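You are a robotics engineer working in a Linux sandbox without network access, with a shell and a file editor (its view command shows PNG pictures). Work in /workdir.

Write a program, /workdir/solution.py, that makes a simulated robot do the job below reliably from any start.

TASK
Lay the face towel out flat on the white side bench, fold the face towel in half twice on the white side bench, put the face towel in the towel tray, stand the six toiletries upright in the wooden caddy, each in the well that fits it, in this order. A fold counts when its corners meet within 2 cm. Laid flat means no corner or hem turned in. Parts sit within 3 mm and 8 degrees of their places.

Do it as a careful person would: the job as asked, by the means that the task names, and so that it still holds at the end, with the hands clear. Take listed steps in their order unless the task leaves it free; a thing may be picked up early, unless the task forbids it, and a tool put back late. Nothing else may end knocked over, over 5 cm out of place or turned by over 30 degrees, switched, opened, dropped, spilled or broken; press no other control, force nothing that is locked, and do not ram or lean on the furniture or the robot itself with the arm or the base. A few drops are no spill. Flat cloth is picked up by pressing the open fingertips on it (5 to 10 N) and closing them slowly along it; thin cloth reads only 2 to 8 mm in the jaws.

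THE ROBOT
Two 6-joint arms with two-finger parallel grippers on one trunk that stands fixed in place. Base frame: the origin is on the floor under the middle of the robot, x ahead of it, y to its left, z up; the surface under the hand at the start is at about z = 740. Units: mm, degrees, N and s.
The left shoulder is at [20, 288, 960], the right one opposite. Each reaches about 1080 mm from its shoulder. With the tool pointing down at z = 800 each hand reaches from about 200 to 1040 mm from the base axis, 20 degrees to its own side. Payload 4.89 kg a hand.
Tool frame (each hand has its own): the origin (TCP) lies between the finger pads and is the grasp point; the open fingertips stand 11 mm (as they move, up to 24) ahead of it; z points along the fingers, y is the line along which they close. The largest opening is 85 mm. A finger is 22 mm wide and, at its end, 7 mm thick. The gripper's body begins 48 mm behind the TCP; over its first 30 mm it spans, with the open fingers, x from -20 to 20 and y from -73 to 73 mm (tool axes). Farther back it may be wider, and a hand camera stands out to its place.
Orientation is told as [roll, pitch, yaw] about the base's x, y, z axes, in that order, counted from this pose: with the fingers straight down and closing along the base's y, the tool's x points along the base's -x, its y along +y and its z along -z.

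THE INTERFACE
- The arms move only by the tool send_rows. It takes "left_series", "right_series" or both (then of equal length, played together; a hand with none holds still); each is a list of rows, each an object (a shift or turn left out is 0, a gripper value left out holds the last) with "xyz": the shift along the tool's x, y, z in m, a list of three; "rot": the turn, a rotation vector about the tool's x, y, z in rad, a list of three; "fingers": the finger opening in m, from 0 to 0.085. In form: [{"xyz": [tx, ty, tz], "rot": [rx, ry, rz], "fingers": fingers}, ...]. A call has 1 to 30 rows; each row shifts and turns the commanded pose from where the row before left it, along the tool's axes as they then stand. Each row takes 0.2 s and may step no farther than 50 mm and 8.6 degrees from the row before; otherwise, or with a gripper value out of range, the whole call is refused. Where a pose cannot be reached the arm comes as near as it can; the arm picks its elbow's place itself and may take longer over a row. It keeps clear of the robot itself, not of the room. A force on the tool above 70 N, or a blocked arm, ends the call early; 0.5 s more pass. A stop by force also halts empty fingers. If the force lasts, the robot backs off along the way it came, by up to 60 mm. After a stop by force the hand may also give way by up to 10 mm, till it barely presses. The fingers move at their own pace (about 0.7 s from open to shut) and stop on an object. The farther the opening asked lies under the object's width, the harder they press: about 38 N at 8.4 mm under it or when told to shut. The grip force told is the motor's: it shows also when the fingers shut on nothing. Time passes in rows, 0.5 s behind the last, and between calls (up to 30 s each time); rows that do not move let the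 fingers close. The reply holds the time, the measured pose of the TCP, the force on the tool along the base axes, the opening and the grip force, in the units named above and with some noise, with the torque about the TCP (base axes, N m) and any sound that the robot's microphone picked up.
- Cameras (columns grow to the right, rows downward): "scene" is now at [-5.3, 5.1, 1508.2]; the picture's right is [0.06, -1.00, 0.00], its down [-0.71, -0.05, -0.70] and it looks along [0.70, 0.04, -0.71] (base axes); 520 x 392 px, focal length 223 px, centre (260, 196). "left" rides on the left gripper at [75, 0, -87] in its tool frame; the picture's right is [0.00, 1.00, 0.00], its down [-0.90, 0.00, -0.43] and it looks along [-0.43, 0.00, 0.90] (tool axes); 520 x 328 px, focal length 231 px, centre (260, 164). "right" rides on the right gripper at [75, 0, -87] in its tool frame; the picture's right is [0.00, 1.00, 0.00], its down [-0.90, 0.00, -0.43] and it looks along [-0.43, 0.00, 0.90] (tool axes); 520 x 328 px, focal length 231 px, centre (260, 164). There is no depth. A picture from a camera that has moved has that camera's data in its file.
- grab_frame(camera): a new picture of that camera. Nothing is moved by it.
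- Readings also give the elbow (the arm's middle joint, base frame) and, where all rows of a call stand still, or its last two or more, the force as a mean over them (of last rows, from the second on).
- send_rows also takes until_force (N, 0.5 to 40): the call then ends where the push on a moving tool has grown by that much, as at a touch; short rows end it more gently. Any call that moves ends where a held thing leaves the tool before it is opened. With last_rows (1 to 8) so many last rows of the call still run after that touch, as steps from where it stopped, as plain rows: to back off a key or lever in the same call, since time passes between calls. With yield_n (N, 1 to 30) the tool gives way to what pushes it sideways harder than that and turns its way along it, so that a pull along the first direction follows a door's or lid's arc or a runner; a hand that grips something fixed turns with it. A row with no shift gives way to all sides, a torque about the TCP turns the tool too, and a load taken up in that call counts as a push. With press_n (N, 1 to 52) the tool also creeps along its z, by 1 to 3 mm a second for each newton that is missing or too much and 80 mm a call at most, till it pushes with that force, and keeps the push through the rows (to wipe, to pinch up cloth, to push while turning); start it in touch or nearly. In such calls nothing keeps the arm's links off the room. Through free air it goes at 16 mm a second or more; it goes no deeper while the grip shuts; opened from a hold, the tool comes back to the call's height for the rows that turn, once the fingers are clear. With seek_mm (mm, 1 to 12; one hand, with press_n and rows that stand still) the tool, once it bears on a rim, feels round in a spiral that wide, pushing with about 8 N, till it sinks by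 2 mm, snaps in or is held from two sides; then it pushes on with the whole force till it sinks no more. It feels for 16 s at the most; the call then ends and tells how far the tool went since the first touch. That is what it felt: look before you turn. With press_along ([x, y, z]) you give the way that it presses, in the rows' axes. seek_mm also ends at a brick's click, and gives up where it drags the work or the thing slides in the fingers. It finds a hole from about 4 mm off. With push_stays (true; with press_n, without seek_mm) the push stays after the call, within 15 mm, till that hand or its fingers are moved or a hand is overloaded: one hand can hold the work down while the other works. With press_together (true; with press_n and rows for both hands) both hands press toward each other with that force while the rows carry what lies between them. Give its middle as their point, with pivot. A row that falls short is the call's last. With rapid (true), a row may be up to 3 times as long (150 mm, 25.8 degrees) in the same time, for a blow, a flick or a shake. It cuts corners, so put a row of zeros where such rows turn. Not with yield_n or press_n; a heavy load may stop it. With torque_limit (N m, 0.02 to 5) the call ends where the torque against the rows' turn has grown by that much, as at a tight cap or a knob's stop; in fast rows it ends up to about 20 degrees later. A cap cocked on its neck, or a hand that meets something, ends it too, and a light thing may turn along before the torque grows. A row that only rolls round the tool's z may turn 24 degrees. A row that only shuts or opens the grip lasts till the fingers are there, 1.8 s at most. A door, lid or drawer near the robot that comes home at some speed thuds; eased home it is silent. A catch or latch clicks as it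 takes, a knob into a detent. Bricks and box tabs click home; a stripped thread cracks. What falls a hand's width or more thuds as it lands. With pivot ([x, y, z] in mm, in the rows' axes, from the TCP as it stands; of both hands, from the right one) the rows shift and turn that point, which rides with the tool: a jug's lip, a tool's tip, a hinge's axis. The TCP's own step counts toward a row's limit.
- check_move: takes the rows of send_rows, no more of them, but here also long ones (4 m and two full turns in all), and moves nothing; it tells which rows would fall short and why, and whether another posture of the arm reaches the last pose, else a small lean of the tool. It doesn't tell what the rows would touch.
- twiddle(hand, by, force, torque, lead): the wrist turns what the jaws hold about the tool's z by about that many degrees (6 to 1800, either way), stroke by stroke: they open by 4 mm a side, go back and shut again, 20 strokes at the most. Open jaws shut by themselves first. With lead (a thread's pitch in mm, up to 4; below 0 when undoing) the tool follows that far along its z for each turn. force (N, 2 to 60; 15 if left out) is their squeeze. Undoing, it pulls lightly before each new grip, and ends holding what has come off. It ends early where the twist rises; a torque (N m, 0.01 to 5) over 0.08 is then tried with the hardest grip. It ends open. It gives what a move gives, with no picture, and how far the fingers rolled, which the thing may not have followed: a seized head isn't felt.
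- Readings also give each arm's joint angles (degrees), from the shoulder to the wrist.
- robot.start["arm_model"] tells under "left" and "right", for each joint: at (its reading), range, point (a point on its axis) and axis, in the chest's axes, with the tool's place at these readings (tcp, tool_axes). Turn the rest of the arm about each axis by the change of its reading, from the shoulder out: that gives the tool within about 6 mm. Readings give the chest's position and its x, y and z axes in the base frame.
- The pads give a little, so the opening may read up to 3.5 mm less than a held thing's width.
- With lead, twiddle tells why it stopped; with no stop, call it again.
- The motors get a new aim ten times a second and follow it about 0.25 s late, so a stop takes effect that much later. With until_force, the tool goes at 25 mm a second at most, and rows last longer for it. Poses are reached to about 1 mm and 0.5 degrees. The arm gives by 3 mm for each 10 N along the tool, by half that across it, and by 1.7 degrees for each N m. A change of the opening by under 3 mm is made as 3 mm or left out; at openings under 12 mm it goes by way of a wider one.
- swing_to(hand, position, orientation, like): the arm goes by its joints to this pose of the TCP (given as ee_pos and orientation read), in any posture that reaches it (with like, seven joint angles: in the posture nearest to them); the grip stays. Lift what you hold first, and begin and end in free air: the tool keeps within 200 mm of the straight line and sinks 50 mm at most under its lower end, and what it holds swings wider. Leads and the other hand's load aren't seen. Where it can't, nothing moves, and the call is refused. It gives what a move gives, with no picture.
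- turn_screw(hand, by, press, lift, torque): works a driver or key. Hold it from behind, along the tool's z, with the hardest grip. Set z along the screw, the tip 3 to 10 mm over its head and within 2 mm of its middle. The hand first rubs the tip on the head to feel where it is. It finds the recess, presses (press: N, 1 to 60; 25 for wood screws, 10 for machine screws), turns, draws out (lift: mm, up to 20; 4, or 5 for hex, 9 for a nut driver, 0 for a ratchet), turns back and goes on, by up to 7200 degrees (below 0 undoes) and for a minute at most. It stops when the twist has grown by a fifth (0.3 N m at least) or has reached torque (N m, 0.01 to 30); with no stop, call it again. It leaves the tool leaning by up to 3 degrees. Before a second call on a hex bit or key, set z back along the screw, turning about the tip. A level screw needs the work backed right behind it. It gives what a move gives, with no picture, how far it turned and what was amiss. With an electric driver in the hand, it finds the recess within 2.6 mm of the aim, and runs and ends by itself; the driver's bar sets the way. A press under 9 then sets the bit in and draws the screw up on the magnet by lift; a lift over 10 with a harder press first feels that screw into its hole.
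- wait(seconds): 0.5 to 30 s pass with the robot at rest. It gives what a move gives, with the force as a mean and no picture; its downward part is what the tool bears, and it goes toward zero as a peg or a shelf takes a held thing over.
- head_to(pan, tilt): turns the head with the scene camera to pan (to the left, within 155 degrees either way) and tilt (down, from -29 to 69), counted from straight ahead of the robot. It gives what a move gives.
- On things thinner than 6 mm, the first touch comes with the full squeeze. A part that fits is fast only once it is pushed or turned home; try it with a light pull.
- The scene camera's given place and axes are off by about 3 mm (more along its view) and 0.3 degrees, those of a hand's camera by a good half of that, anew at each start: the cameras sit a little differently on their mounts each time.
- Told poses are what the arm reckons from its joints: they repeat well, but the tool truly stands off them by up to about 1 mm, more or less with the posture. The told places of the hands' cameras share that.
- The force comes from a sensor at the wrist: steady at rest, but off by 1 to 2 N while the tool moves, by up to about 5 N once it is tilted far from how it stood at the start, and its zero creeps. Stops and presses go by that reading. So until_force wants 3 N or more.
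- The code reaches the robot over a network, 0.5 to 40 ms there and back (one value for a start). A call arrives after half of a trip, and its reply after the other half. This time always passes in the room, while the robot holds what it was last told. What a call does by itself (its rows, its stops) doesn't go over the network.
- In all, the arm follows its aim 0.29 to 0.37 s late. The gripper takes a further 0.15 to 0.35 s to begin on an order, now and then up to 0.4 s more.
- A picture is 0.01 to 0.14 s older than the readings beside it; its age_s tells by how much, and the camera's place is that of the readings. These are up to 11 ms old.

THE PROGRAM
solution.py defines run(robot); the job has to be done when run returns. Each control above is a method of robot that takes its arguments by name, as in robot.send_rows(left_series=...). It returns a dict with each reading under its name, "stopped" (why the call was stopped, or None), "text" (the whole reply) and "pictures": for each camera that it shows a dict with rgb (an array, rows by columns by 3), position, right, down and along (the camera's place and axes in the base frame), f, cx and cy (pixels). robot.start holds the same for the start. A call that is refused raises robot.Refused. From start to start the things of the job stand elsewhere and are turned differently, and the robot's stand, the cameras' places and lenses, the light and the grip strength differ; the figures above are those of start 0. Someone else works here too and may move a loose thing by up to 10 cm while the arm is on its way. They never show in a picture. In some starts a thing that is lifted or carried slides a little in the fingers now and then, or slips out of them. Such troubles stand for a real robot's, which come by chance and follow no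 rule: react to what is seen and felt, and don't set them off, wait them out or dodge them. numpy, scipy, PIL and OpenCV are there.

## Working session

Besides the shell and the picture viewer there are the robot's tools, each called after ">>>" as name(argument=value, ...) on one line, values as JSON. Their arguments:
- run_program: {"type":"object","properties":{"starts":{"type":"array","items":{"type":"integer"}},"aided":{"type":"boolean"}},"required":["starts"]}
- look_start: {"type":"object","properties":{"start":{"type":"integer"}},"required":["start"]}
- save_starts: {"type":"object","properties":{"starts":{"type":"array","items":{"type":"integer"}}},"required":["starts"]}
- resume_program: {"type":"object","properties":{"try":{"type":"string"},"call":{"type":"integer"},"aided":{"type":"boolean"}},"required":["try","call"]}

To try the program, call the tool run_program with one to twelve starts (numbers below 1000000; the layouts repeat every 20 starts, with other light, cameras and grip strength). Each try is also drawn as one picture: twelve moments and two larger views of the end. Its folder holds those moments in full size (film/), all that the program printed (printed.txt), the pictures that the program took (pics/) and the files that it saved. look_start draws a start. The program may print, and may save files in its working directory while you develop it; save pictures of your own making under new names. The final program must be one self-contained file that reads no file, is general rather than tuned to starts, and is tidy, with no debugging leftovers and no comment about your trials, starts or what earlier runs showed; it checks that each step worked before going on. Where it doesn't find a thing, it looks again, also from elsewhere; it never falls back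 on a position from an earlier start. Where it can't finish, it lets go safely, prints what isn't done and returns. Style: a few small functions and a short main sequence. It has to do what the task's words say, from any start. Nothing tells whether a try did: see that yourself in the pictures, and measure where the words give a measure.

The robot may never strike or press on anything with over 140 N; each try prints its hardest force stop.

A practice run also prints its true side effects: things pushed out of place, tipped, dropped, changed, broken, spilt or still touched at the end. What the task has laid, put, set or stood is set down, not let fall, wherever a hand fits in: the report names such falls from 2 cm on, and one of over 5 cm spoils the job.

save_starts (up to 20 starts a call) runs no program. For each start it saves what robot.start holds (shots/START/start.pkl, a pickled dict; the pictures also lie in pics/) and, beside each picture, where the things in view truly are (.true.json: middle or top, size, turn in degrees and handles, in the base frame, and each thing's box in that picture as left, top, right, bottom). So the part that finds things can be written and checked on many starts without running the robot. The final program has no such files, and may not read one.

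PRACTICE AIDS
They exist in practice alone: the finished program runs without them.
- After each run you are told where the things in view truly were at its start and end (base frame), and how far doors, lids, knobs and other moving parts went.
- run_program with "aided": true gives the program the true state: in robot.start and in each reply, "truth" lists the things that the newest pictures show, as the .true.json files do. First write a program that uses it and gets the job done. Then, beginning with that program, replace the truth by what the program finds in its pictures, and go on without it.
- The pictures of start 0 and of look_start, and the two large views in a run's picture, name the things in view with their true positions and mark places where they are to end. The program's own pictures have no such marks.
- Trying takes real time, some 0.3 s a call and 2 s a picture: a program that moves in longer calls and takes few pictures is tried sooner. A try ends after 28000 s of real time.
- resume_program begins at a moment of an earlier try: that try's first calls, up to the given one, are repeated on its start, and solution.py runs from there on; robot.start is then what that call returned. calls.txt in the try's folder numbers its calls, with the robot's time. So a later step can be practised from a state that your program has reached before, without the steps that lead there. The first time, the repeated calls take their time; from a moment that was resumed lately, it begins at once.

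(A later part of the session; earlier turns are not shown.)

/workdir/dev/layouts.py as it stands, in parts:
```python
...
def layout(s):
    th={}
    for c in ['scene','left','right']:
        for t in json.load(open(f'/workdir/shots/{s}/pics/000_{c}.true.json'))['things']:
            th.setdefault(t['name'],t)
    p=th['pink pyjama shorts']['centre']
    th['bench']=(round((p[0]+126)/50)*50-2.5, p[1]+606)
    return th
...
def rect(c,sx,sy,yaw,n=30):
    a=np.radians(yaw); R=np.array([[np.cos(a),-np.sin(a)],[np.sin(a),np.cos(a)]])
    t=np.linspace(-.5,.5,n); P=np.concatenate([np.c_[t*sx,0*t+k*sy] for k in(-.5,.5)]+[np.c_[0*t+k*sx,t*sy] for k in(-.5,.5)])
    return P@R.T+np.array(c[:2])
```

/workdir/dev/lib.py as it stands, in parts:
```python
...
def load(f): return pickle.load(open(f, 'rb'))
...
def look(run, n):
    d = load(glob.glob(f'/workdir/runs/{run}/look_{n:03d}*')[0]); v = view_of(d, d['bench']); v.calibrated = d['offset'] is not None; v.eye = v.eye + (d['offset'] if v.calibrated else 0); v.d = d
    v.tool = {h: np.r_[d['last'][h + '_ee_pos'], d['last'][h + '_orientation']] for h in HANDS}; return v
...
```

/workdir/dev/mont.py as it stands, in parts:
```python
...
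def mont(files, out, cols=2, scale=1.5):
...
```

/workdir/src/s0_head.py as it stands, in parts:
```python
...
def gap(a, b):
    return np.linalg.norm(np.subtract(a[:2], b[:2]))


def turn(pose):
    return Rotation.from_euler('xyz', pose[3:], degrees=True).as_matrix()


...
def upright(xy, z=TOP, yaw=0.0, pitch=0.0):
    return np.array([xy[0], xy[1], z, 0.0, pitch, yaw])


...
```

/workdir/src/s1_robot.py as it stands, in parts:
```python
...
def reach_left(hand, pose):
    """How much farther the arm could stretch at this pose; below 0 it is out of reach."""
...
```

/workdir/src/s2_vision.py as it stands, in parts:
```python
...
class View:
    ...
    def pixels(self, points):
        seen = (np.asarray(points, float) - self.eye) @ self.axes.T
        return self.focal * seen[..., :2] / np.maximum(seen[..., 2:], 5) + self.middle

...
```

```bash
cd /workdir; cat dev/h.py dev/e7.py dev/e8.py dev/layouts.py dev/mont.py dev/show.sh; nproc; free -g
```

```text
def tip(w): return np.sqrt(57.15**2 - (w/2-5)**2) - 32.6
def tw(b):
    t = thing(b.truth, 'face towel'); log('   towel', t and str((t['own_corners'], t['lies_open'], t['top_z'])).replace('.0', '').replace(' ', '')); return t
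def wrap(a, m=180): return (a + m / 2) % m - m / 2
def ang(d): return np.degrees(np.arctan2(d[1], d[0]))
def unit(d): return np.array(d) / np.linalg.norm(d)
def tilt(R, toward, deg):
    return Rot.from_rotvec(np.radians(deg) * unit([-toward[1], toward[0], 0])).as_matrix() @ R
def at(p, R, w=0): return (np.array(p, float) - R[:, 2] * tip(w), R)
def pinch(b, w=50, N=7, **pts):
    b.go(fingers=w, **{h: [([*p, 830], facing(y))] for h, (p, y) in pts.items()})
    b.go(step=25, **{h: [([*p, 740 + tip(w) + 8], facing(y))] for h, (p, y) in pts.items()})
    b.note(b.r.send_rows(press_n=N, **{h + '_series': [{}] * 4 for h in pts}), 'press')
    ws = list(np.linspace(w, 0, 9)[1:]) + [0, 0]
    b.note(b.r.send_rows(press_n=N, **{h + '_series': [{'fingers': x / 1000, 'xyz': [0.00001, 0, 0]} for x in ws] for h in pts}), 'close')
def pinch2(b, w=40, N=7, n=5, z0=742, **pts):
    b.go(step=45, fingers=w, **{h: [([*p, 850], facing(y)), ([*p, z0 + tip(w) + 3], facing(y))] for h, (p, y) in pts.items()})
    b.note(b.r.send_rows(press_n=N, **{h + '_series': [{}] * 2 for h in pts}), 'press')
    ws = list(np.linspace(w, 0, n + 1)[1:])
    b.note(b.r.send_rows(**{h + '_series': [{'fingers': x / 1000, 'xyz': [0, 0, -0.0003]} for x in ws] + [{}, {}] for h in pts}), 'close')
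def corner(C, i, inset=22):
    d = unit(unit((C[(i + 1) % 4] - C[i])[:2]) + unit((C[(i - 1) % 4] - C[i])[:2]))
    return C[i][:2] + d * inset, wrap(ang(d))
def survey(b, x=720, y=40):
    b.go(left=[([x, y, 980], facing(0, -20))], right=[([600, -350, 980], facing(0))], fingers=85)
    b.look('left'); return np.array(tw(b)['own_corners'])
def pinch2(b, w=40, N=6, z0=742, **pts):
    b.go(step=45, fingers=w, **{h: [([*p, 850], facing(y)), ([*p, z0 + tip(w) + 2], facing(y))] for h, (p, y) in pts.items()})
    b.note(b.r.send_rows(press_n=N, **{h + '_series': [{}] * 2 for h in pts}), 'press')
    b.note(b.r.send_rows(**{h + '_series': [{'fingers': 0}] for h in pts}), 'close')
def press_close(b, hands, w, N, n, wig=0.0012):
    b.note(b.r.send_rows(press_n=N, **{h + '_series': [{}] * 2 for h in hands}), 'press')
    ws = list(np.linspace(w, 0, n + 1)[1:]) + [0, 0]
    b.note(b.r.send_rows(press_n=N, **{h + '_series': [{'fingers': x / 1000, 'xyz': [wig * (-1) ** i, 0, 0]} for i, x in enumerate(ws)] for h in hands}), 'close')
def v3(p, z=0): return np.array([p[0], p[1], z], float)
def yaw_for(n, near):
    return near + wrap(ang(n) - 90 - near)
def hem_pinch(b, D=32, w=44, N=6, n=7, z0=742, **pts):
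    """pts: hand -> (point on hem, inward normal, yaw)"""
    b.go(step=45, fingers=w, **{h: [(v3(p + nn * (D - w / 2), 850), facing(y)), (v3(p + nn * (D - w / 2), z0 + tip(w) + 3), facing(y))] for h, (p, nn, y) in pts.items()})
    ser = {}
    for h, (p, nn, y) in pts.items():
        s = np.sign(facing(y)[:2, 1] @ nn)
        ws = np.linspace(w, 4, n + 1)[1:]
        ser[h + '_series'] = [{}] * 3 + [{'fingers': x / 1000, 'xyz': [0, s * (w - 4) / n / 2000, 0]} for x in ws] + [{'fingers': 0, 'xyz': [0.001, 0, 0]}, {'xyz': [-0.001, 0, 0]}, {}]
    b.note(b.r.send_rows(press_n=N, **ser), 'close')
def let_go(b, hands, fwd, w=50, n=4):
    ser = {}
    for h in hands:
        R = b.pose(h)[1]
        ser[h + '_series'] = [{'fingers': w * (i + 1) / n / 1000, 'xyz': list(R.T @ v3(fwd) * w / 2 / n / 1000)} for i in range(n)] + [{}] * 2
    b.note(b.r.send_rows(**ser), 'open')
def hem_pts(C, i, j, side=15):
    e = unit((C[j] - C[i])[:2]); n = np.array([-e[1], e[0]])
    if n @ (C.mean(0) - C[i])[:2] < 0: n = -n
    return C[i][:2] + e * side, C[j][:2] - e * side, n
def run(robot):
    b = Bot(robot)
    b.last = robot.wait(seconds=0.5)
    C = np.array([[881,-118,743],[581,-22,748],[640,250,748],[930,160,747.]])
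    pl, pr, n = hem_pts(C, 1, 0); y = yaw_for(n, -45)
    b.go(left=[([*pl, 900], facing(y))], right=[([*pr, 900], facing(y))], fingers=44)
    hem_pinch(b, left=(pl, n, y), right=(pr, n, y))
    b.look('left'); b.look('right'); tw(b)
    half = 120; y0 = 30
    both = lambda *pts: dict(left=[at([x, y0 + half, z], facing(-90)) for x, z in pts], right=[at([x, y0 - half, z], facing(-90)) for x, z in pts])
    b.go(step=45, left=[at([*pl + [20, 60], 1000], facing(y)), at([640, y0 + half, 1070], facing(-90))], right=[at([*pr + [-20, 70], 1000], facing(y)), at([640, y0 - half, 1070], facing(-90))])
    half = 150
    b.go(step=5, **both((640, 1070)), opts=dict(until_force=3))
    half = (b.pose('left')[0][1] - b.pose('right')[0][1]) / 2 - 2
    b.look('scene'); b.look('left'); b.look('right'); tw(b)
    b.go(step=45, **both((450, 1060), (450, 790), (650, 765), (810, 750)))
    b.look('left'); b.look('right'); tw(b)
    let_go(b, ['left', 'right'], [1, 0])
    b.look('left'); b.look('right'); tw(b)
    b.go(step=40, **both((850, 850)))
    C = survey(b, 690, 35)
    pl, pr, n = hem_pts(C, 2, 3); y = yaw_for(n, -90)
    if pl[1] < pr[1]: pl, pr = pr, pl
    b.go(left=[([*pl, 900], facing(y))], right=[([*pr, 900], facing(y))], fingers=44)
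    hem_pinch(b, left=(pl, n, y), right=(pr, n, y))
    b.look('left'); b.look('right'); tw(b)
    path = [(45, 785), (90, 845), (150, 865), (210, 830), (255, 775), (268, 755)]
    b.go(step=30, **{h: [at(v3(p + n * s, z), facing(y)) for s, z in path] for h, p in (('left', pl), ('right', pr))})
    b.look('left'); b.look('right'); tw(b)
    let_go(b, ['left', 'right'], n)
    b.look('left'); b.look('right'); tw(b)
    b.go(step=40, **{h: [at(v3(p + n * 305, 850), facing(y))] for h, p in (('left', pl), ('right', pr))})
    C = survey(b, 740, 35)
def run(robot):
    b = Bot(robot)
    b.last = robot.wait(seconds=0.5)
    p = np.array([755., -134]); n = unit([-0.045, 1]); y = yaw_for(n, 0)
    b.go(left=[([700, 380, 1000], facing(0))], right=[([*p, 900], facing(y))], fingers=48)
    hem_pinch(b, D=38, w=48, z0=746, right=(p, n, y))
    b.look('right'); tw(b)
    path = [(50, 785), (95, 840), (155, 860), (215, 830), (265, 780), (279, 762)]
    b.go(step=30, right=[at(v3(p + n * s, z), facing(y)) for s, z in path[:3]])
    b.look('right'); b.look('scene'); tw(b)
    b.go(step=30, right=[at(v3(p + n * s, z), facing(y)) for s, z in path[3:]])
    b.look('right'); tw(b)
    let_go(b, ['right'], n, 46)
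    b.look('right'); tw(b)
    b.go(step=40, right=[at(v3(p + n * 315, 850), facing(y))])
    b.go(right=[([740, 100, 900], facing(0, -15))], fingers=85)
    b.look('right'); tw(b)
    p = np.array([748., 22])
    b.go(right=[([*p, 880], facing(y))], fingers=56)
    hem_pinch(b, D=44, w=58, z0=755, N=8, right=(p, n, y))
    b.look('right'); tw(b)
    b.go(step=30, right=[at(v3(p + n * 60, 800), facing(y)), at(v3(p + n * 130, 900), facing(y))])
    b.look('right'); b.look('scene'); tw(b)
    b.go(left=[([600, 600, 1000], facing(0))])
    T = np.array([715., 317]); y = -3
    b.go(step=30, right=[at(v3(T + [0, 100], 900), facing(y))])
    b.look('right'); b.look('scene'); tw(b)
    b.go(step=20, right=[at(v3(T + [0, 90], 860), facing(y)), at(v3(T + [0, 30], 820), facing(y)), at(v3(T + [0, -36], 762), facing(y))])
    b.look('right'); tw(b)
    let_go(b, ['right'], -n, 50)
    b.look('right'); tw(b)
    b.go(step=40, right=[at(v3(T + [0, -60], 850), facing(y))])
    b.go(right=[([600, -200, 1000], facing(0))], left=[([715, 317, 920], facing(0, -15))], fingers=85)
    b.look('left'); tw(b)
import json, numpy as np
def layout(s):
    th={}
    for c in ['scene','left','right']:
        for t in json.load(open(f'/workdir/shots/{s}/pics/000_{c}.true.json'))['things']:
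            th.setdefault(t['name'],t)
    p=th['pink pyjama shorts']['centre']
    th['bench']=(round((p[0]+126)/50)*50-2.5, p[1]+606)
    return th
ITEMS=['toner bottle','face oil bottle','mask brush','mask jar','wrapped face soap','balm stick']
def rect(c,sx,sy,yaw,n=30):
    a=np.radians(yaw); R=np.array([[np.cos(a),-np.sin(a)],[np.sin(a),np.cos(a)]])
    t=np.linspace(-.5,.5,n); P=np.concatenate([np.c_[t*sx,0*t+k*sy] for k in(-.5,.5)]+[np.c_[0*t+k*sx,t*sy] for k in(-.5,.5)])
    return P@R.T+np.array(c[:2])
import sys, cv2, numpy as np, os
def mont(files, out, cols=2, scale=1.5):
    ims=[]
    for f in files:
        im=cv2.imread(f) if isinstance(f,str) else f
        im=cv2.resize(im,None,fx=scale,fy=scale,interpolation=cv2.INTER_CUBIC if scale>1 else cv2.INTER_AREA)
        if isinstance(f,str): cv2.putText(im,os.path.basename(f)[:-4],(4,14),0,0.5,(0,0,255),1)
        ims.append(im)
    H=max(i.shape[0] for i in ims); W=max(i.shape[1] for i in ims)
    ims=[cv2.copyMakeBorder(i,0,H-i.shape[0],0,W-i.shape[1],0) for i in ims]
    while len(ims)%cols: ims.append(np.zeros_like(ims[0]))
    cv2.imwrite(out,np.vstack([np.hstack(ims[i:i+cols]) for i in range(0,len(ims),cols)]))
if __name__=='__main__':
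    mont(sys.argv[4:],sys.argv[1],int(sys.argv[2]),float(sys.argv[3]))
#!/bin/bash
# show.sh run cols scale [pattern]
cd /workdir/runs/$1*/pics; python3 /workdir/dev/mont.py /workdir/v/m.png ${2:-3} ${3:-1} $(ls *.png | grep -v ^000 | grep -E "${4:-.}")
2
               total        used        free      shared  buff/cache   available
Mem:               3           0           3           0           0           3
Swap:              0           0           0
```

View /workdir/start0/pics/000_scene.png

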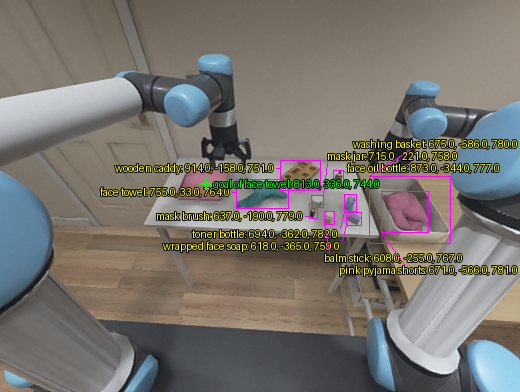

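```bash
cd /workdir; ls runs/013_start41 | head -60; head -c 1500 runs/013_start41/log.txt; python3 -c "
import json
d=json.load(open('shots/3/pics/000_scene.true.json'))
for t in d['things']:
    if 'towel' in t['name']: print(t)
"; cat dev/base0.py
```

```text
calls.txt
film
film.png
log.txt
look_000_scene.pkl
look_001_left.pkl
look_002_right.pkl
look_003_left.pkl
look_004_right.pkl
look_005_left.pkl
look_006_right.pkl
look_007_left.pkl
look_008_right.pkl
look_009_right.pkl
look_010_right.pkl
look_011_right.pkl
look_012_right.pkl
look_013_right.pkl
look_014_right.pkl
look_015_right.pkl
look_016_right.pkl
look_017_right.pkl
look_018_right.pkl
look_019_right.pkl
look_020_right.pkl
look_021_right.pkl
look_022_right.pkl
look_023_right.pkl
look_024_right.pkl
look_025_right.pkl
look_026_right.pkl
look_027_right.pkl
look_028_right.pkl
look_029_right.pkl
pics
printed.txt
solution.py
0/0 look 0 scene
1/2 move None l[625,129,1080,0.00,10.0,0.00] r[625,-331,1080,0.00,10.0,0.00] l[0.08,0.35,0.30] r[0.08,-0.55,0.10]
1/3 look 1 left
1/3 look 2 right
1/3 bench [695,-51.8,740,0.00,0.00,0.05]
2/4 move None l[625,108,1080,0.00,10.0,0.00] r[625,-352,1080,0.00,10.0,0.00] l[-0.17,-0.82,-0.90] r[-0.57,-0.02,-0.20]
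2/5 look 3 left
2/6 look 4 right
2/6 find mask jar [0.64,[691,-459,740,0.00,0.00,0.00]]
2/6 find face soap [0.89,[612,-319,740,0.00,0.00,139]]
2/6 find balm stick [0.48,[580,-456,740,0.00,0.00,0.00]]
2/6 find face oil [0,None]
2/6 find mask brush [0.49,[533,-473,740,0.00,0.00,0.00]]
2/6 find toner bottle [0.65,[569,-401,740,0.00,0.00,0.00]]
2/6 find caddy [0.70,[825,-279,740,0.00,0.00,251]]
2/6 find tray [0,None]
4/8 move None l[685,278,1080,0.00,10.0,0.00] r[685,-212,1080,0.00,10.0,0.00] l[-0.42,0.53,0.20] r[0.45,0.53,-0.10]
4/9 look 5 left
4/10 look 6 right
4/10 find mask jar [0.51,[692,-457,740,0.00,0.00,0.00]]
4/10 find face soap [0.84,[613,-317,740,0.00,0.00,140]]
4/10 find balm stick [0.32,[581,-453,740,0.00,0.00,0.00]]
4/10 find face oil [0,None]
4/10 find mask brush [0.25,[534,-471,740,0.00,0.00,0.00]]
4/10 find toner bottle [0.52,[570,-399,740,0.00,0.00,0.00]]
4/10 find caddy [0.76,[826,-277,740,0.00,0.00,251]]
4/10 find tray [0.79,[765,244,740,0.00,0.00,4.2]]
7/12 move None l[555,48.1,1080,0.00,10.0,0.00] r[555,-482,1080,0.00,10.0,0.00] l[-0.22,0.24,-0.10] r[0.02,-1.2,-1.5]
7/13 look 7 left
7/15 look 8 right
7/15 find mask jar [0.61,[690,-460,740,0{'name': 'face towel', 'centre': [696.0, 48.0, 763.0], 'corners': [[584.0, 152.0, 743.0], [694.0, -68.0, 753.0], [763.0, 14.0, 758.0], [782.0, 131.0, 745.0]], 'top_z': 799.0, 'own_corners': [[782.0, 131.0, 745.0], [707.0, 14.0, 744.0], [763.0, 14.0, 758.0], [584.0, 152.0, 743.0]], 'lies_open': 0.24, 'box': [211, 207, 274, 248]}
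{'name': 'towel tray', 'top': [715.0, 317.0, 744.0], 'size': [219.0, 219.0], 'yaw': -93.0}
{'name': 'towel tray', 'centre': [715.0, 317.0, 751.0], 'size': [225.0, 225.0, 22.0], 'yaw': -93.0, 'tilt': 0, 'foot_top_z': [740.0, 762.0], 'box': [139, 199, 210, 245]}
import time, os, pickle, json
import numpy as np
import cv2
from scipy.spatial.transform import Rotation as Rot

DOWN = np.diag([-1.0, 1.0, -1.0])
def rpy(r, p, y):
    return Rot.from_euler('xyz', [r, p, y], degrees=True).as_matrix() @ DOWN
def facing(yaw, lean=0.0):
    return rpy(0, -lean, yaw)

LOG = open('log.txt', 'w')
def log(*a, **k): print(*a, file=LOG, flush=True)
class Bot:
    def __init__(s, robot):
        s.r = robot; s.last = robot.start; s.n = 0; s.log = []
    def pose(s, h):
        return np.array(s.last[h + '_ee_pos'], float), rpy(*s.last[h + '_orientation'])
    def note(s, rep, tag=''):
        s.last = rep
        f = lambda v, d=0: ','.join('%.*f' % (d, x) for x in v)
        log(tag, 't%.0f/%.0f' % (rep['clock'], time.time() - T0), (rep['stopped'] or '')[:110],
              *['|%s %s,%.1f %s F%s w%s' % (h[0], f(rep[h + '_ee_pos'][:2]), rep[h + '_ee_pos'][2], f(rep[h + '_orientation']), f(rep[h + '_force'], 1), rep[h + '_gripper_width']) for h in ('left', 'right')])
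        return rep
    def rows(s, h, way, step, n=None, fingers=None):
        p, R = s.pose(h); out = []
        for k, (q, S) in enumerate(way):
            q = np.array(q, float)
            rv = Rot.from_matrix(R.T @ S).as_rotvec()
            m = n[k] if n else s.count(p, R, q, S, step)
            for i in range(m):
                Ri = R @ Rot.from_rotvec(rv * i / m).as_matrix()
                row = {'xyz': list(Ri.T @ (q - p) / m / 1000), 'rot': list(rv / m)}
                out.append(row)
            p, R = q, S
        if fingers is not None: out[0]['fingers'] = fingers / 1000
        return out
    def count(s, p, R, q, S, step):
        a = np.degrees(np.linalg.norm(Rot.from_matrix(R.T @ S).as_rotvec()))
        return max(1, int(np.ceil(max(np.linalg.norm(np.array(q) - p) / step, a / 8.4))))
    def go(s, step=45, fingers=None, tag='go', opts={}, **ways):
        n = None
        for h, way in ways.items():
            p, R = s.pose(h); c = []
            for q, S in way:
                c.append(s.count(p, R, q, S, step)); p, R = np.array(q, float), S
            n = c if n is None else list(np.maximum(n, c))
        ser = {h + '_series': s.rows(h, way, step, n, fingers) for h, way in ways.items()}
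        for i in range(0, sum(n), 30):
            rep = s.note(s.r.send_rows(**{k: v[i:i + 30] for k, v in ser.items()}, **opts), tag)
            if rep['stopped']: break
        return rep
    def grip(s, w, *hands, **opts):
        return s.note(s.r.send_rows(**{h + '_series': [{'fingers': w / 1000}] for h in hands}, **opts), 'grip')
    def look(s, cam, tag=''):
        rep = s.r.grab_frame(camera=cam)
        pic = rep['pictures'][cam]
        pickle.dump({'pic': pic, 'truth': rep.get('truth'), 'last': {k: v for k, v in s.last.items() if k != 'pictures'}}, open('look_%03d_%s_%s.pkl' % (s.n, cam, tag), 'wb'))
        s.n += 1
        s.truth = rep.get('truth')
        return pic
T0 = time.time()
def thing(truth, name):
    if isinstance(truth, dict): truth = truth.get('things', truth)
    return next((t for t in truth if t['name'] == name), None)
```

```bash
cd /workdir/dev; cat >> lib.py <<'E'
def topdown(v, c, half=220, k=1.0, z=745):
    n = int(2 * half * k); a = (half - (np.arange(n) + .5) / k)
    grid = np.stack(np.meshgrid(c[0] + a, c[1] + a, [z], indexing='ij'), -1)[:, :, 0]
    px = v.pixels(grid).astype(np.float32)
    im = cv2.remap(np.ascontiguousarray(v.rgb[..., ::-1]), px[..., 0], px[..., 1], cv2.INTER_CUBIC)
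    to = lambda p: (int((half - (p[1] - c[1])) * k), int((half - (p[0] - c[0])) * k))
    return im, to
E
cat > t1.py <<'E'
from lib import *
ims=[]
for r in sorted(glob.glob('/workdir/runs/01[13]_*')):
    run=r.split('/')[-1]; s=int(run.split('start')[1])%20
    L=layout(s); t=L['face towel']
    v=look(run,3)
    if 'left' not in glob.glob(f'{r}/look_003*')[0]: v=look(run,1)
    im,to=topdown(v,t['centre'],190,0.95,755)
    im=np.clip(im.astype(float)*1.3,0,255).astype(np.uint8)
    for i,c in enumerate(t['own_corners']):
        cv2.circle(im,to(c),3,(0,0,255),-1); cv2.putText(im,'%d:%d'%(i,c[2]-740),to(c),0,.45,(0,0,255))
    cv2.putText(im,run,(2,12),0,.45,(255,0,0)); ims.append(im)
mont(ims,'/workdir/v/m.png',4,1)
E
python3 t1.py
```

```text
Traceback (most recent call last):
  File "/workdir/dev/t1.py", line 6, in <module>
    v=look(run,3)
  File "/workdir/dev/lib.py", line 22, in look
    d = load(glob.glob(f'/workdir/runs/{run}/look_{n:03d}*')[0]); v = view_of(d, d['bench']); v.calibrated = d['offset'] is not None; v.eye = v.eye + (d['offset'] if v.calibrated else 0); v.d = d
                                                                                 ~^^^^^^^^^
KeyError: 'bench'
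```

View /workdir/v/m.png

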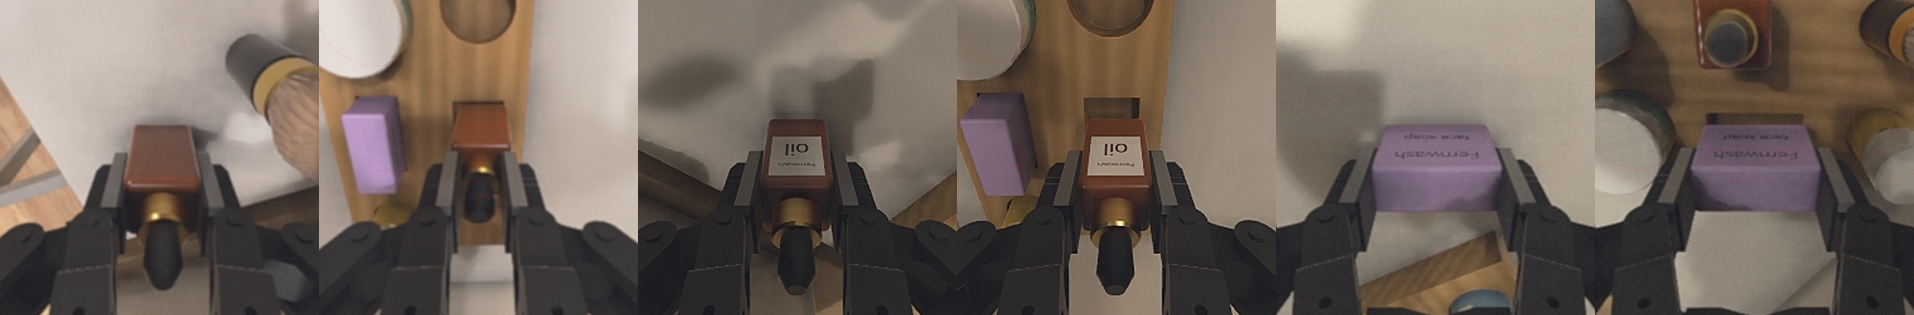

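```bash
cd /workdir/dev; sed -i "s/v = view_of(d, d\['bench'\]); v.calibrated = d\['offset'\] is not None; v.eye = v.eye + (d\['offset'\] if v.calibrated else 0)/v = view_of(d, d.get('bench')); v.calibrated = d.get('offset') is not None; v.eye = v.eye + (d['offset'] if v.calibrated else 0)/" lib.py; python3 t1.py
```

```text
(no output)
```

View /workdir/v/m.png

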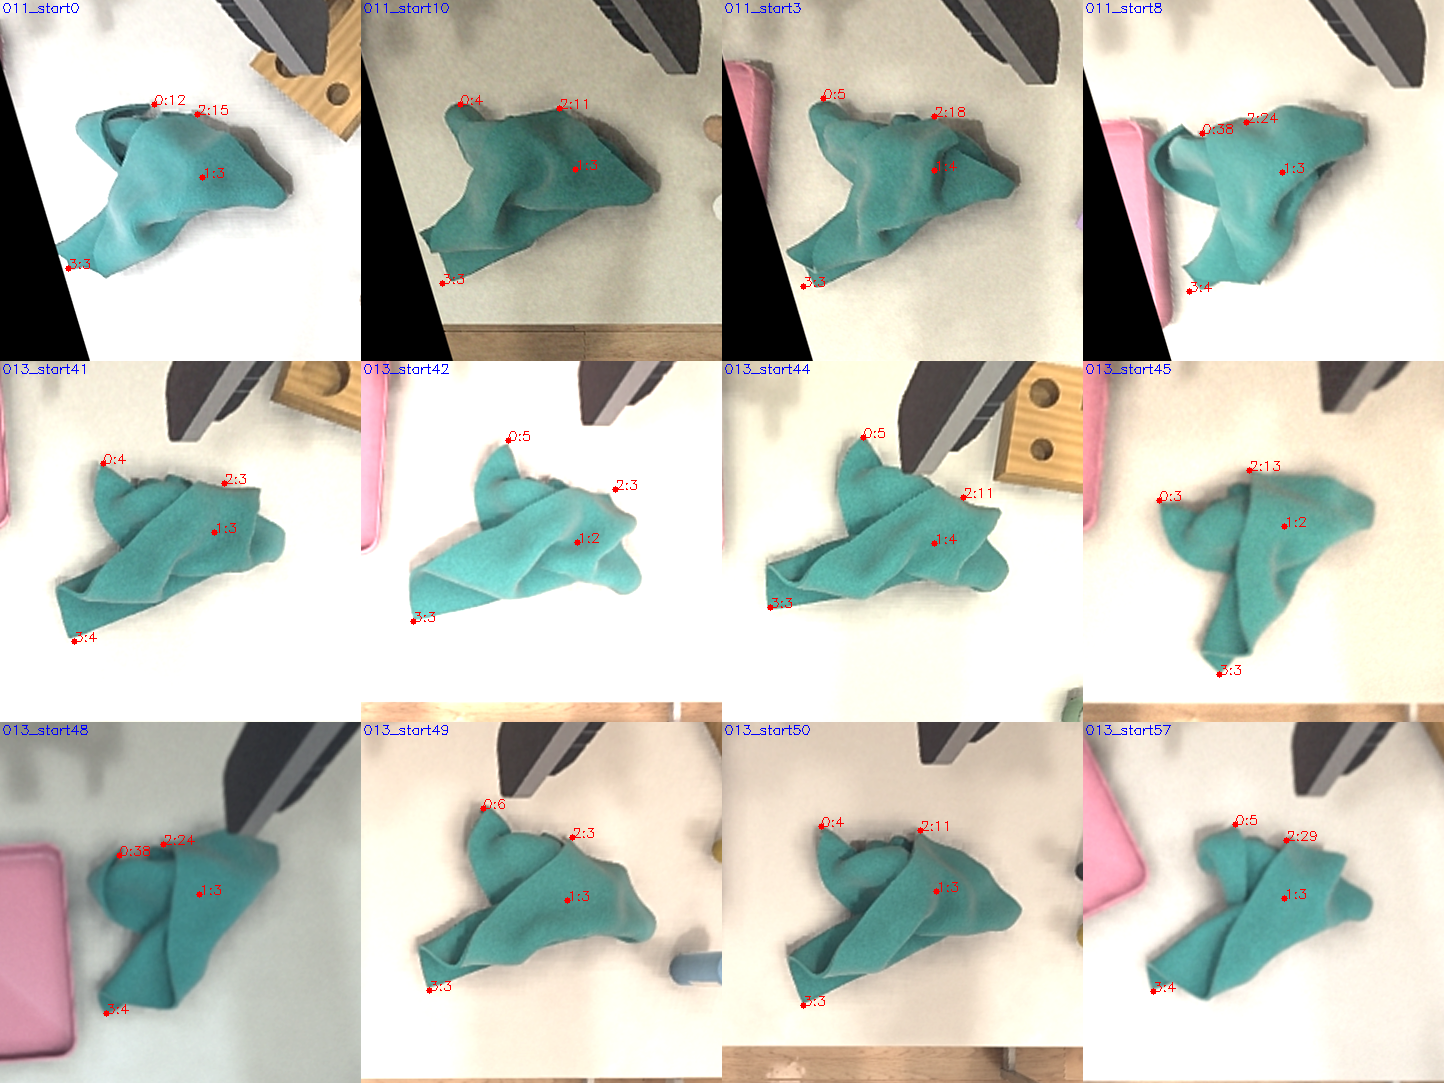

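```bash
cd /workdir/dev; cat p1.py | head -20; cat > t2.py <<'E'
from lib import *
from layouts import rect
MAP=dict(zip(NAMES,['toner bottle','face oil','mask brush','mask jar','face soap','balm stick']))
for s in range(20):
    L=layout(s); b=L['bench']; edge=b[0]-242.5
    P={}
    for n,t in L.items():
        if n in NAMES or n in('wooden caddy','towel tray'):
            c=t.get('centre',t.get('top')); sz=t['size']
            if n=='towel tray': sz=[225,225]
            P[n]=rect(c,sz[0],sz[1],t['yaw'])
    A=np.vstack(list(P.values())); own=np.concatenate([[n]*len(p) for n,p in P.items()])
    res=[]
    for yaws in ([0],range(-10,11,2),range(-45,46,3)):
      best=(-999,)
      for yaw in yaws:
        R=turn(upright((0,0),yaw=yaw))[:2,:2]; ext=157.5*(abs(R[0,0])+abs(R[0,1]))
        for x in np.arange(edge+ext+2,edge+485-ext-10,4):
            for y in np.arange(b[1]-200,b[1]+350,3):
                d=(abs((A-[x,y])@R)-157.5).max(1); k=d.argmin()
                sc=min(d[k],30)-(x-edge)/1000-abs(yaw)/100
                if sc>best[0]: best=(sc,round(d[k]),round(x-edge),round(y),yaw,own[k][-6:])
      res.append(best[1:])
    print(s,edge,*res,'tray',L['towel tray'].get('centre',L['towel tray'].get('top'))[:2],L['towel tray']['yaw'])
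E
python3 t2.py; ls ../runs/009_start3/*.pkl ../runs/010_start3/*.pkl | xargs -n1 basename | tr '\n' ' '; cat ../runs/010_start3/log.txt | cut -c1-150 | grep towel
```

```text
from lib import *
from c6 import TN
class R: pass
for s in range(20):
    L=layout(s); rig=R(); rig.bench=upright(L['bench']); rig.things={n:upright(L[t].get('centre',L[t].get('top')),740,L[t]['yaw']) for n,t in TN.items()}
    left=list(TOILETRIES); out=[]; t0=time.time()
    while left:
        name=max(left,key=lambda name: min(plan(rig, name)[0], 4) - 0.01 * TOILETRIES[name].size[2]); r,w,p=plan(rig,name)
        out.append('%s %.0f/%d/%d'%(name.split()[1 if name[0] in 'mf' else 0],r,w,p[4])); left.remove(name); rig.things[name]=seat(rig,name)
    print(s,' | '.join(out),'%.0fs'%(time.time()-t0))
0 555.0 (-12, 160, 77, 0, ' caddy') (-12, 160, 77, 0, ' caddy') (-12, 160, 77, 0, ' caddy') tray [813.0, 336.0] -90.0
1 455.0 (12, 160, -53, 0, ' caddy') (12, 160, -53, 0, ' caddy') (13, 200, -59, -18, 'l tray') tray [763.0, 239.0] -86.0
2 505.0 (31, 160, 135, 0, ' caddy') (31, 160, 135, 0, ' caddy') (31, 160, 135, 0, ' caddy') tray [778.0, 455.0] -93.0
3 505.0 (12, 316, 29, 0, 'l tray') (16, 298, 23, -4, 'l tray') (16, 236, 29, -3, 'l tray') tray [715.0, 317.0] -93.0
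4 505.0 (-13, 160, 33, 0, ' caddy') (-11, 169, 30, 2, 'l tray') (-12, 168, 27, 3, ' caddy') tray [831.0, 294.0] -89.0
5 555.0 (28, 160, 124, 0, 'l tray') (29, 165, 118, 2, 'l tray') (29, 168, 115, 3, 'l tray') tray [852.0, 427.0] -95.0
6 505.0 (32, 160, -4, 0, 'bottle') (32, 160, -4, 0, 'bottle') (32, 160, -4, 0, 'bottle') tray [723.0, 373.0] -78.0
7 455.0 (30, 316, -41, 0, 'l tray') (30, 189, -41, 2, 'l tray') (30, 168, -44, 3, ' caddy') tray [670.0, 278.0] -78.0
8 555.0 (12, 160, 70, 0, 'sk jar') (22, 292, 79, 8, 'l tray') (22, 278, 76, 9, 'sk jar') tray [718.0, 363.0] -86.0
9 505.0 (29, 316, 14, 0, 'bottle') (30, 292, 8, 10, 'bottle') (30, 279, 5, 15, 'bottle') tray [662.0, 314.0] -90.0
10 605.0 (32, 160, -47, 0, ' stick') (32, 160, -47, 0, ' stick') (32, 160, -47, 0, ' stick') tray [842.0, 270.0] -88.0
11 505.0 (24, 160, 15, 0, 'l tray') (24, 160, 15, 0, 'l tray') (24, 160, 15, 0, 'l tray') tray [727.0, 327.0] -80.0
12 555.0 (31, 160, 67, 0, 'e soap') (31, 160, 67, 0, 'e soap') (31, 160, 67, 0, 'e soap') tray [847.0, 381.0] -87.0
13 505.0 (12, 160, 41, 0, 'l tray') (12, 160, 41, 0, 'l tray') (12, 160, 41, 0, 'l tray') tray [725.0, 353.0] -109.0
14 555.0 (26, 160, 68, 0, 'l tray') (26, 173, 65, 2, 'l tray') (26, 176, 62, 3, ' caddy') tray [816.0, 366.0] -89.0
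15 505.0 (32, 160, 44, 0, 'e soap') (32, 160, 44, 0, 'e soap') (32, 160, 44, 0, 'e soap') tray [776.0, 369.0] -97.0
16 505.0 (22, 160, -83, 0, 'l tray') (22, 160, -83, 0, 'l tray') (28, 276, -56, 18, 'l tray') tray [713.0, 237.0] -73.0
17 555.0 (6, 160, 79, 0, ' caddy') (6, 160, 79, 0, ' caddy') (11, 230, 64, 27, 'l tray') tray [814.0, 394.0] -64.0
18 505.0 (-12, 160, 50, 0, ' caddy') (-12, 160, 50, 0, ' caddy') (-12, 160, 50, 0, ' caddy') tray [741.0, 335.0] -107.0
19 505.0 (1, 160, 17, 0, 'e soap') (3, 170, 17, 4, 'e soap') (3, 220, 20, 3, 'l tray') tray [777.0, 300.0] -85.0
look_000_left_.pkl look_001_right_.pkl look_002_scene_.pkl look_003_left_.pkl look_004_right_.pkl look_005_left_.pkl look_006_right_.pkl look_007_left_.pkl look_008_right_.pkl look_009_left_.pkl look_010_left_.pkl look_011_right_.pkl look_012_left_.pkl look_013_right_.pkl look_014_left_.pkl look_015_right_.pkl look_016_left_.pkl look_000_right_.pkl look_001_right_.pkl look_002_scene_.pkl look_003_right_.pkl look_004_right_.pkl look_005_right_.pkl look_006_right_.pkl look_007_right_.pkl look_008_scene_.pkl look_009_right_.pkl look_010_scene_.pkl look_011_right_.pkl look_012_right_.pkl look_013_left_.pkl    towel ([[827,-133,760],[828,181,744],[812,186,751],[816,-127,765]],0.49,765)
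   towel ([[825,-16,861],[828,181,744],[812,186,751],[812,-7,872]],0.32,879)
   towel ([[819,115,790],[827,187,744],[811,193,751],[811,126,789]],0.26,792)
   towel ([[825,172,784],[828,189,744],[811,194,749],[816,195,756]],0.27,786)
   towel ([[828,179,756],[828,189,744],[812,194,749],[817,195,756]],0.27,779)
   towel ([[832,176,756],[831,187,744],[815,193,749],[820,193,755]],0.25,779)
   towel ([[824,176,788],[822,153,743],[808,163,757],[811,172,763]],0.11,913)
   towel ([[821,193,786],[821,153,744],[805,180,756],[807,188,762]],0.11,913)
   towel ([[820,199,786],[821,153,743],[804,186,755],[806,194,761]],0.12,912)
   towel ([[808,191,743],[819,151,744],[794,175,743],[794,184,747]],0.19,801)
   towel ([[808,191,743],[819,151,744],[794,175,743],[794,184,747]],0.19,801)
```

```bash
cd /workdir/dev; python3 -c "
import pickle,numpy as np
d=pickle.load(open('/workdir/shots/3/start.pkl','rb'))
for h in ('left','right'):
    m=d['arm_model'][h]
    for k,v in m.items():
        if isinstance(v,list) and isinstance(v[0],dict):
            for j in v: print(h,j)
        else: print(h,k,v)
print(d['left_elbow'])
for s in range(0,20,2):
    d=pickle.load(open(f'/workdir/shots/{s}/start.pkl','rb')); print([round(p['f'],1) for p in d['pictures'].values()],end=' ')
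"; cat > t3.py <<'E'
from lib import *
for s in range(20):
    L=layout(s); C=np.array(L['face towel']['own_corners'])
    print(s,L['bench'][0]-242.5,C[3],C[0],'reach L3 R0 | L0 R3',[int(reach_left(h,upright(C[i],765))) for h,i in (('left',3),('right',0),('left',0),('right',3))],int(gap(C[0],C[3])))
E
python3 t3.py
```

```text
left at [6.09, 10.75, 0.0, 100.51, 111.4, 89.87, 6.19]
left range [[-170.0, 170.0], [-95.0, 112.0], [0.0, 0.0], [2.0, 164.0], [-66.0, 273.0], [-170.0, 170.0], [-175.0, 175.0]]
left point [[60.0, 420.0, 0.0], [45.4, 282.8, 0.0], [45.4, 282.8, 0.0], [138.1, 404.6, 417.5], [501.3, 365.8, 275.4], [487.8, 239.6, 275.4], [587.5, 228.7, 175.6]]
left axis [[0.0, 0.0, -1.0], [0.1062, 0.9943, 0.0], [0.0, 0.0, 0.0], [0.1062, 0.9943, 0.0], [-0.1062, -0.9943, 0.0], [0.9943, -0.1062, 0.0023], [-0.0021, 0.0024, 1.0]]
left slides [False, False, False, False, False, False, False]
left tcp [587.8, 228.3, 33.6]
left tool_axes [[-1.0, -0.0017, -0.0021], [-0.0017, 1.0, -0.0024], [0.0021, -0.0024, -1.0]]
right at [-9.56, 0.87, 0.0, 104.95, 105.86, 89.92, -9.51]
right range [[-170.0, 170.0], [-95.0, 112.0], [0.0, 0.0], [2.0, 164.0], [-66.0, 273.0], [-170.0, 170.0], [-175.0, 175.0]]
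right point [[60.0, -420.0, 0.0], [82.9, -283.9, 0.0], [82.9, -283.9, 0.0], [67.6, -414.2, 424.9], [439.5, -476.8, 318.1], [460.6, -351.6, 318.1], [559.3, -368.0, 218.1]]
right axis [[0.0, 0.0, 1.0], [0.166, 0.9861, 0.0], [0.0, 0.0, 0.0], [0.166, 0.9861, 0.0], [-0.166, -0.9861, 0.0], [-0.9861, 0.166, -0.0006], [0.0008, 0.0012, -1.0]]
right slides [False, False, False, False, False, False, False]
right tcp [559.4, -367.9, 76.1]
right tool_axes [[-1.0, 0.0009, -0.0008], [0.0009, 1.0, 0.0012], [0.0008, 0.0012, -1.0]]
[138.0, 405.0, 1378.1]
[222.8, 231.3, 231.3] [217.3, 231.3, 231.3] [215.2, 231.3, 231.3] [196.4, 231.3, 231.3] [209.3, 231.3, 231.3] [256.4, 231.3, 231.3] [243.7, 231.3, 231.3] [262.6, 231.3, 231.3] [198.4, 231.3, 231.3] [242.3, 231.3, 231.3] 0 555.0 [662. 151. 743.] [835.  60. 752.] reach L3 R0 | L0 R3 [262, 6, 64, 89] 195
1 455.0 [542.  57. 744.] [729.  26. 744.] reach L3 R0 | L0 R3 [319, 115, 143, 243] 189
2 505.0 [589. 313. 743.] [779. 213. 745.] reach L3 R0 | L0 R3 [384, -39, 172, 14] 214
3 505.0 [584. 152. 743.] [782. 131. 745.] reach L3 R0 | L0 R3 [334, 10, 142, 144] 199
4 505.0 [670. 133. 743.] [849.  35. 745.] reach L3 R0 | L0 R3 [247, 7, 40, 96] 204
5 555.0 [582. 192. 743.] [765. 256. 743.] reach L3 R0 | L0 R3 [353, -58, 196, 115] 193
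6 505.0 [623. 145. 743.] [815. 141. 744.] reach L3 R0 | L0 R3 [295, -22, 114, 122] 192
7 455.0 [566.  74. 743.] [757.  77. 743.] reach L3 R0 | L0 R3 [309, 63, 143, 213] 191
8 555.0 [658. 213. 744.] [825. 199. 778.] reach L3 R0 | L0 R3 [289, -66, 123, 48] 167
9 505.0 [599. 102. 743.] [791.  45. 746.] reach L3 R0 | L0 R3 [296, 52, 97, 170] 200
10 605.0 [647.  58. 743.] [835.  39. 744.] reach L3 R0 | L0 R3 [231, 17, 55, 163] 188
11 505.0 [632. 171. 743.] [822. 133. 745.] reach L3 R0 | L0 R3 [298, -23, 105, 96] 193
12 555.0 [665. 258. 743.] [858. 218. 745.] reach L3 R0 | L0 R3 [296, -104, 96, 9] 197
13 505.0 [661. 159. 743.] [856. 159. 762.] reach L3 R0 | L0 R3 [266, -66, 81, 84] 195
14 555.0 [727. 167. 743.] [901.  66. 746.] reach L3 R0 | L0 R3 [207, -53, 6, 30] 201
15 505.0 [536. 151. 744.] [706. 187. 745.] reach L3 R0 | L0 R3 [377, 32, 234, 177] 173
16 505.0 [577.  77. 743.] [750. -23. 752.] reach L3 R0 | L0 R3 [302, 123, 99, 203] 199
17 555.0 [649. 248. 744.] [825. 162. 745.] reach L3 R0 | L0 R3 [309, -43, 112, 28] 195
18 505.0 [619. 216. 743.] [817. 192. 747.] reach L3 R0 | L0 R3 [327, -55, 129, 72] 199
19 505.0 [678. 178. 770.] [869. 120. 744.] reach L3 R0 | L0 R3 [257, -54, 56, 59] 199
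```

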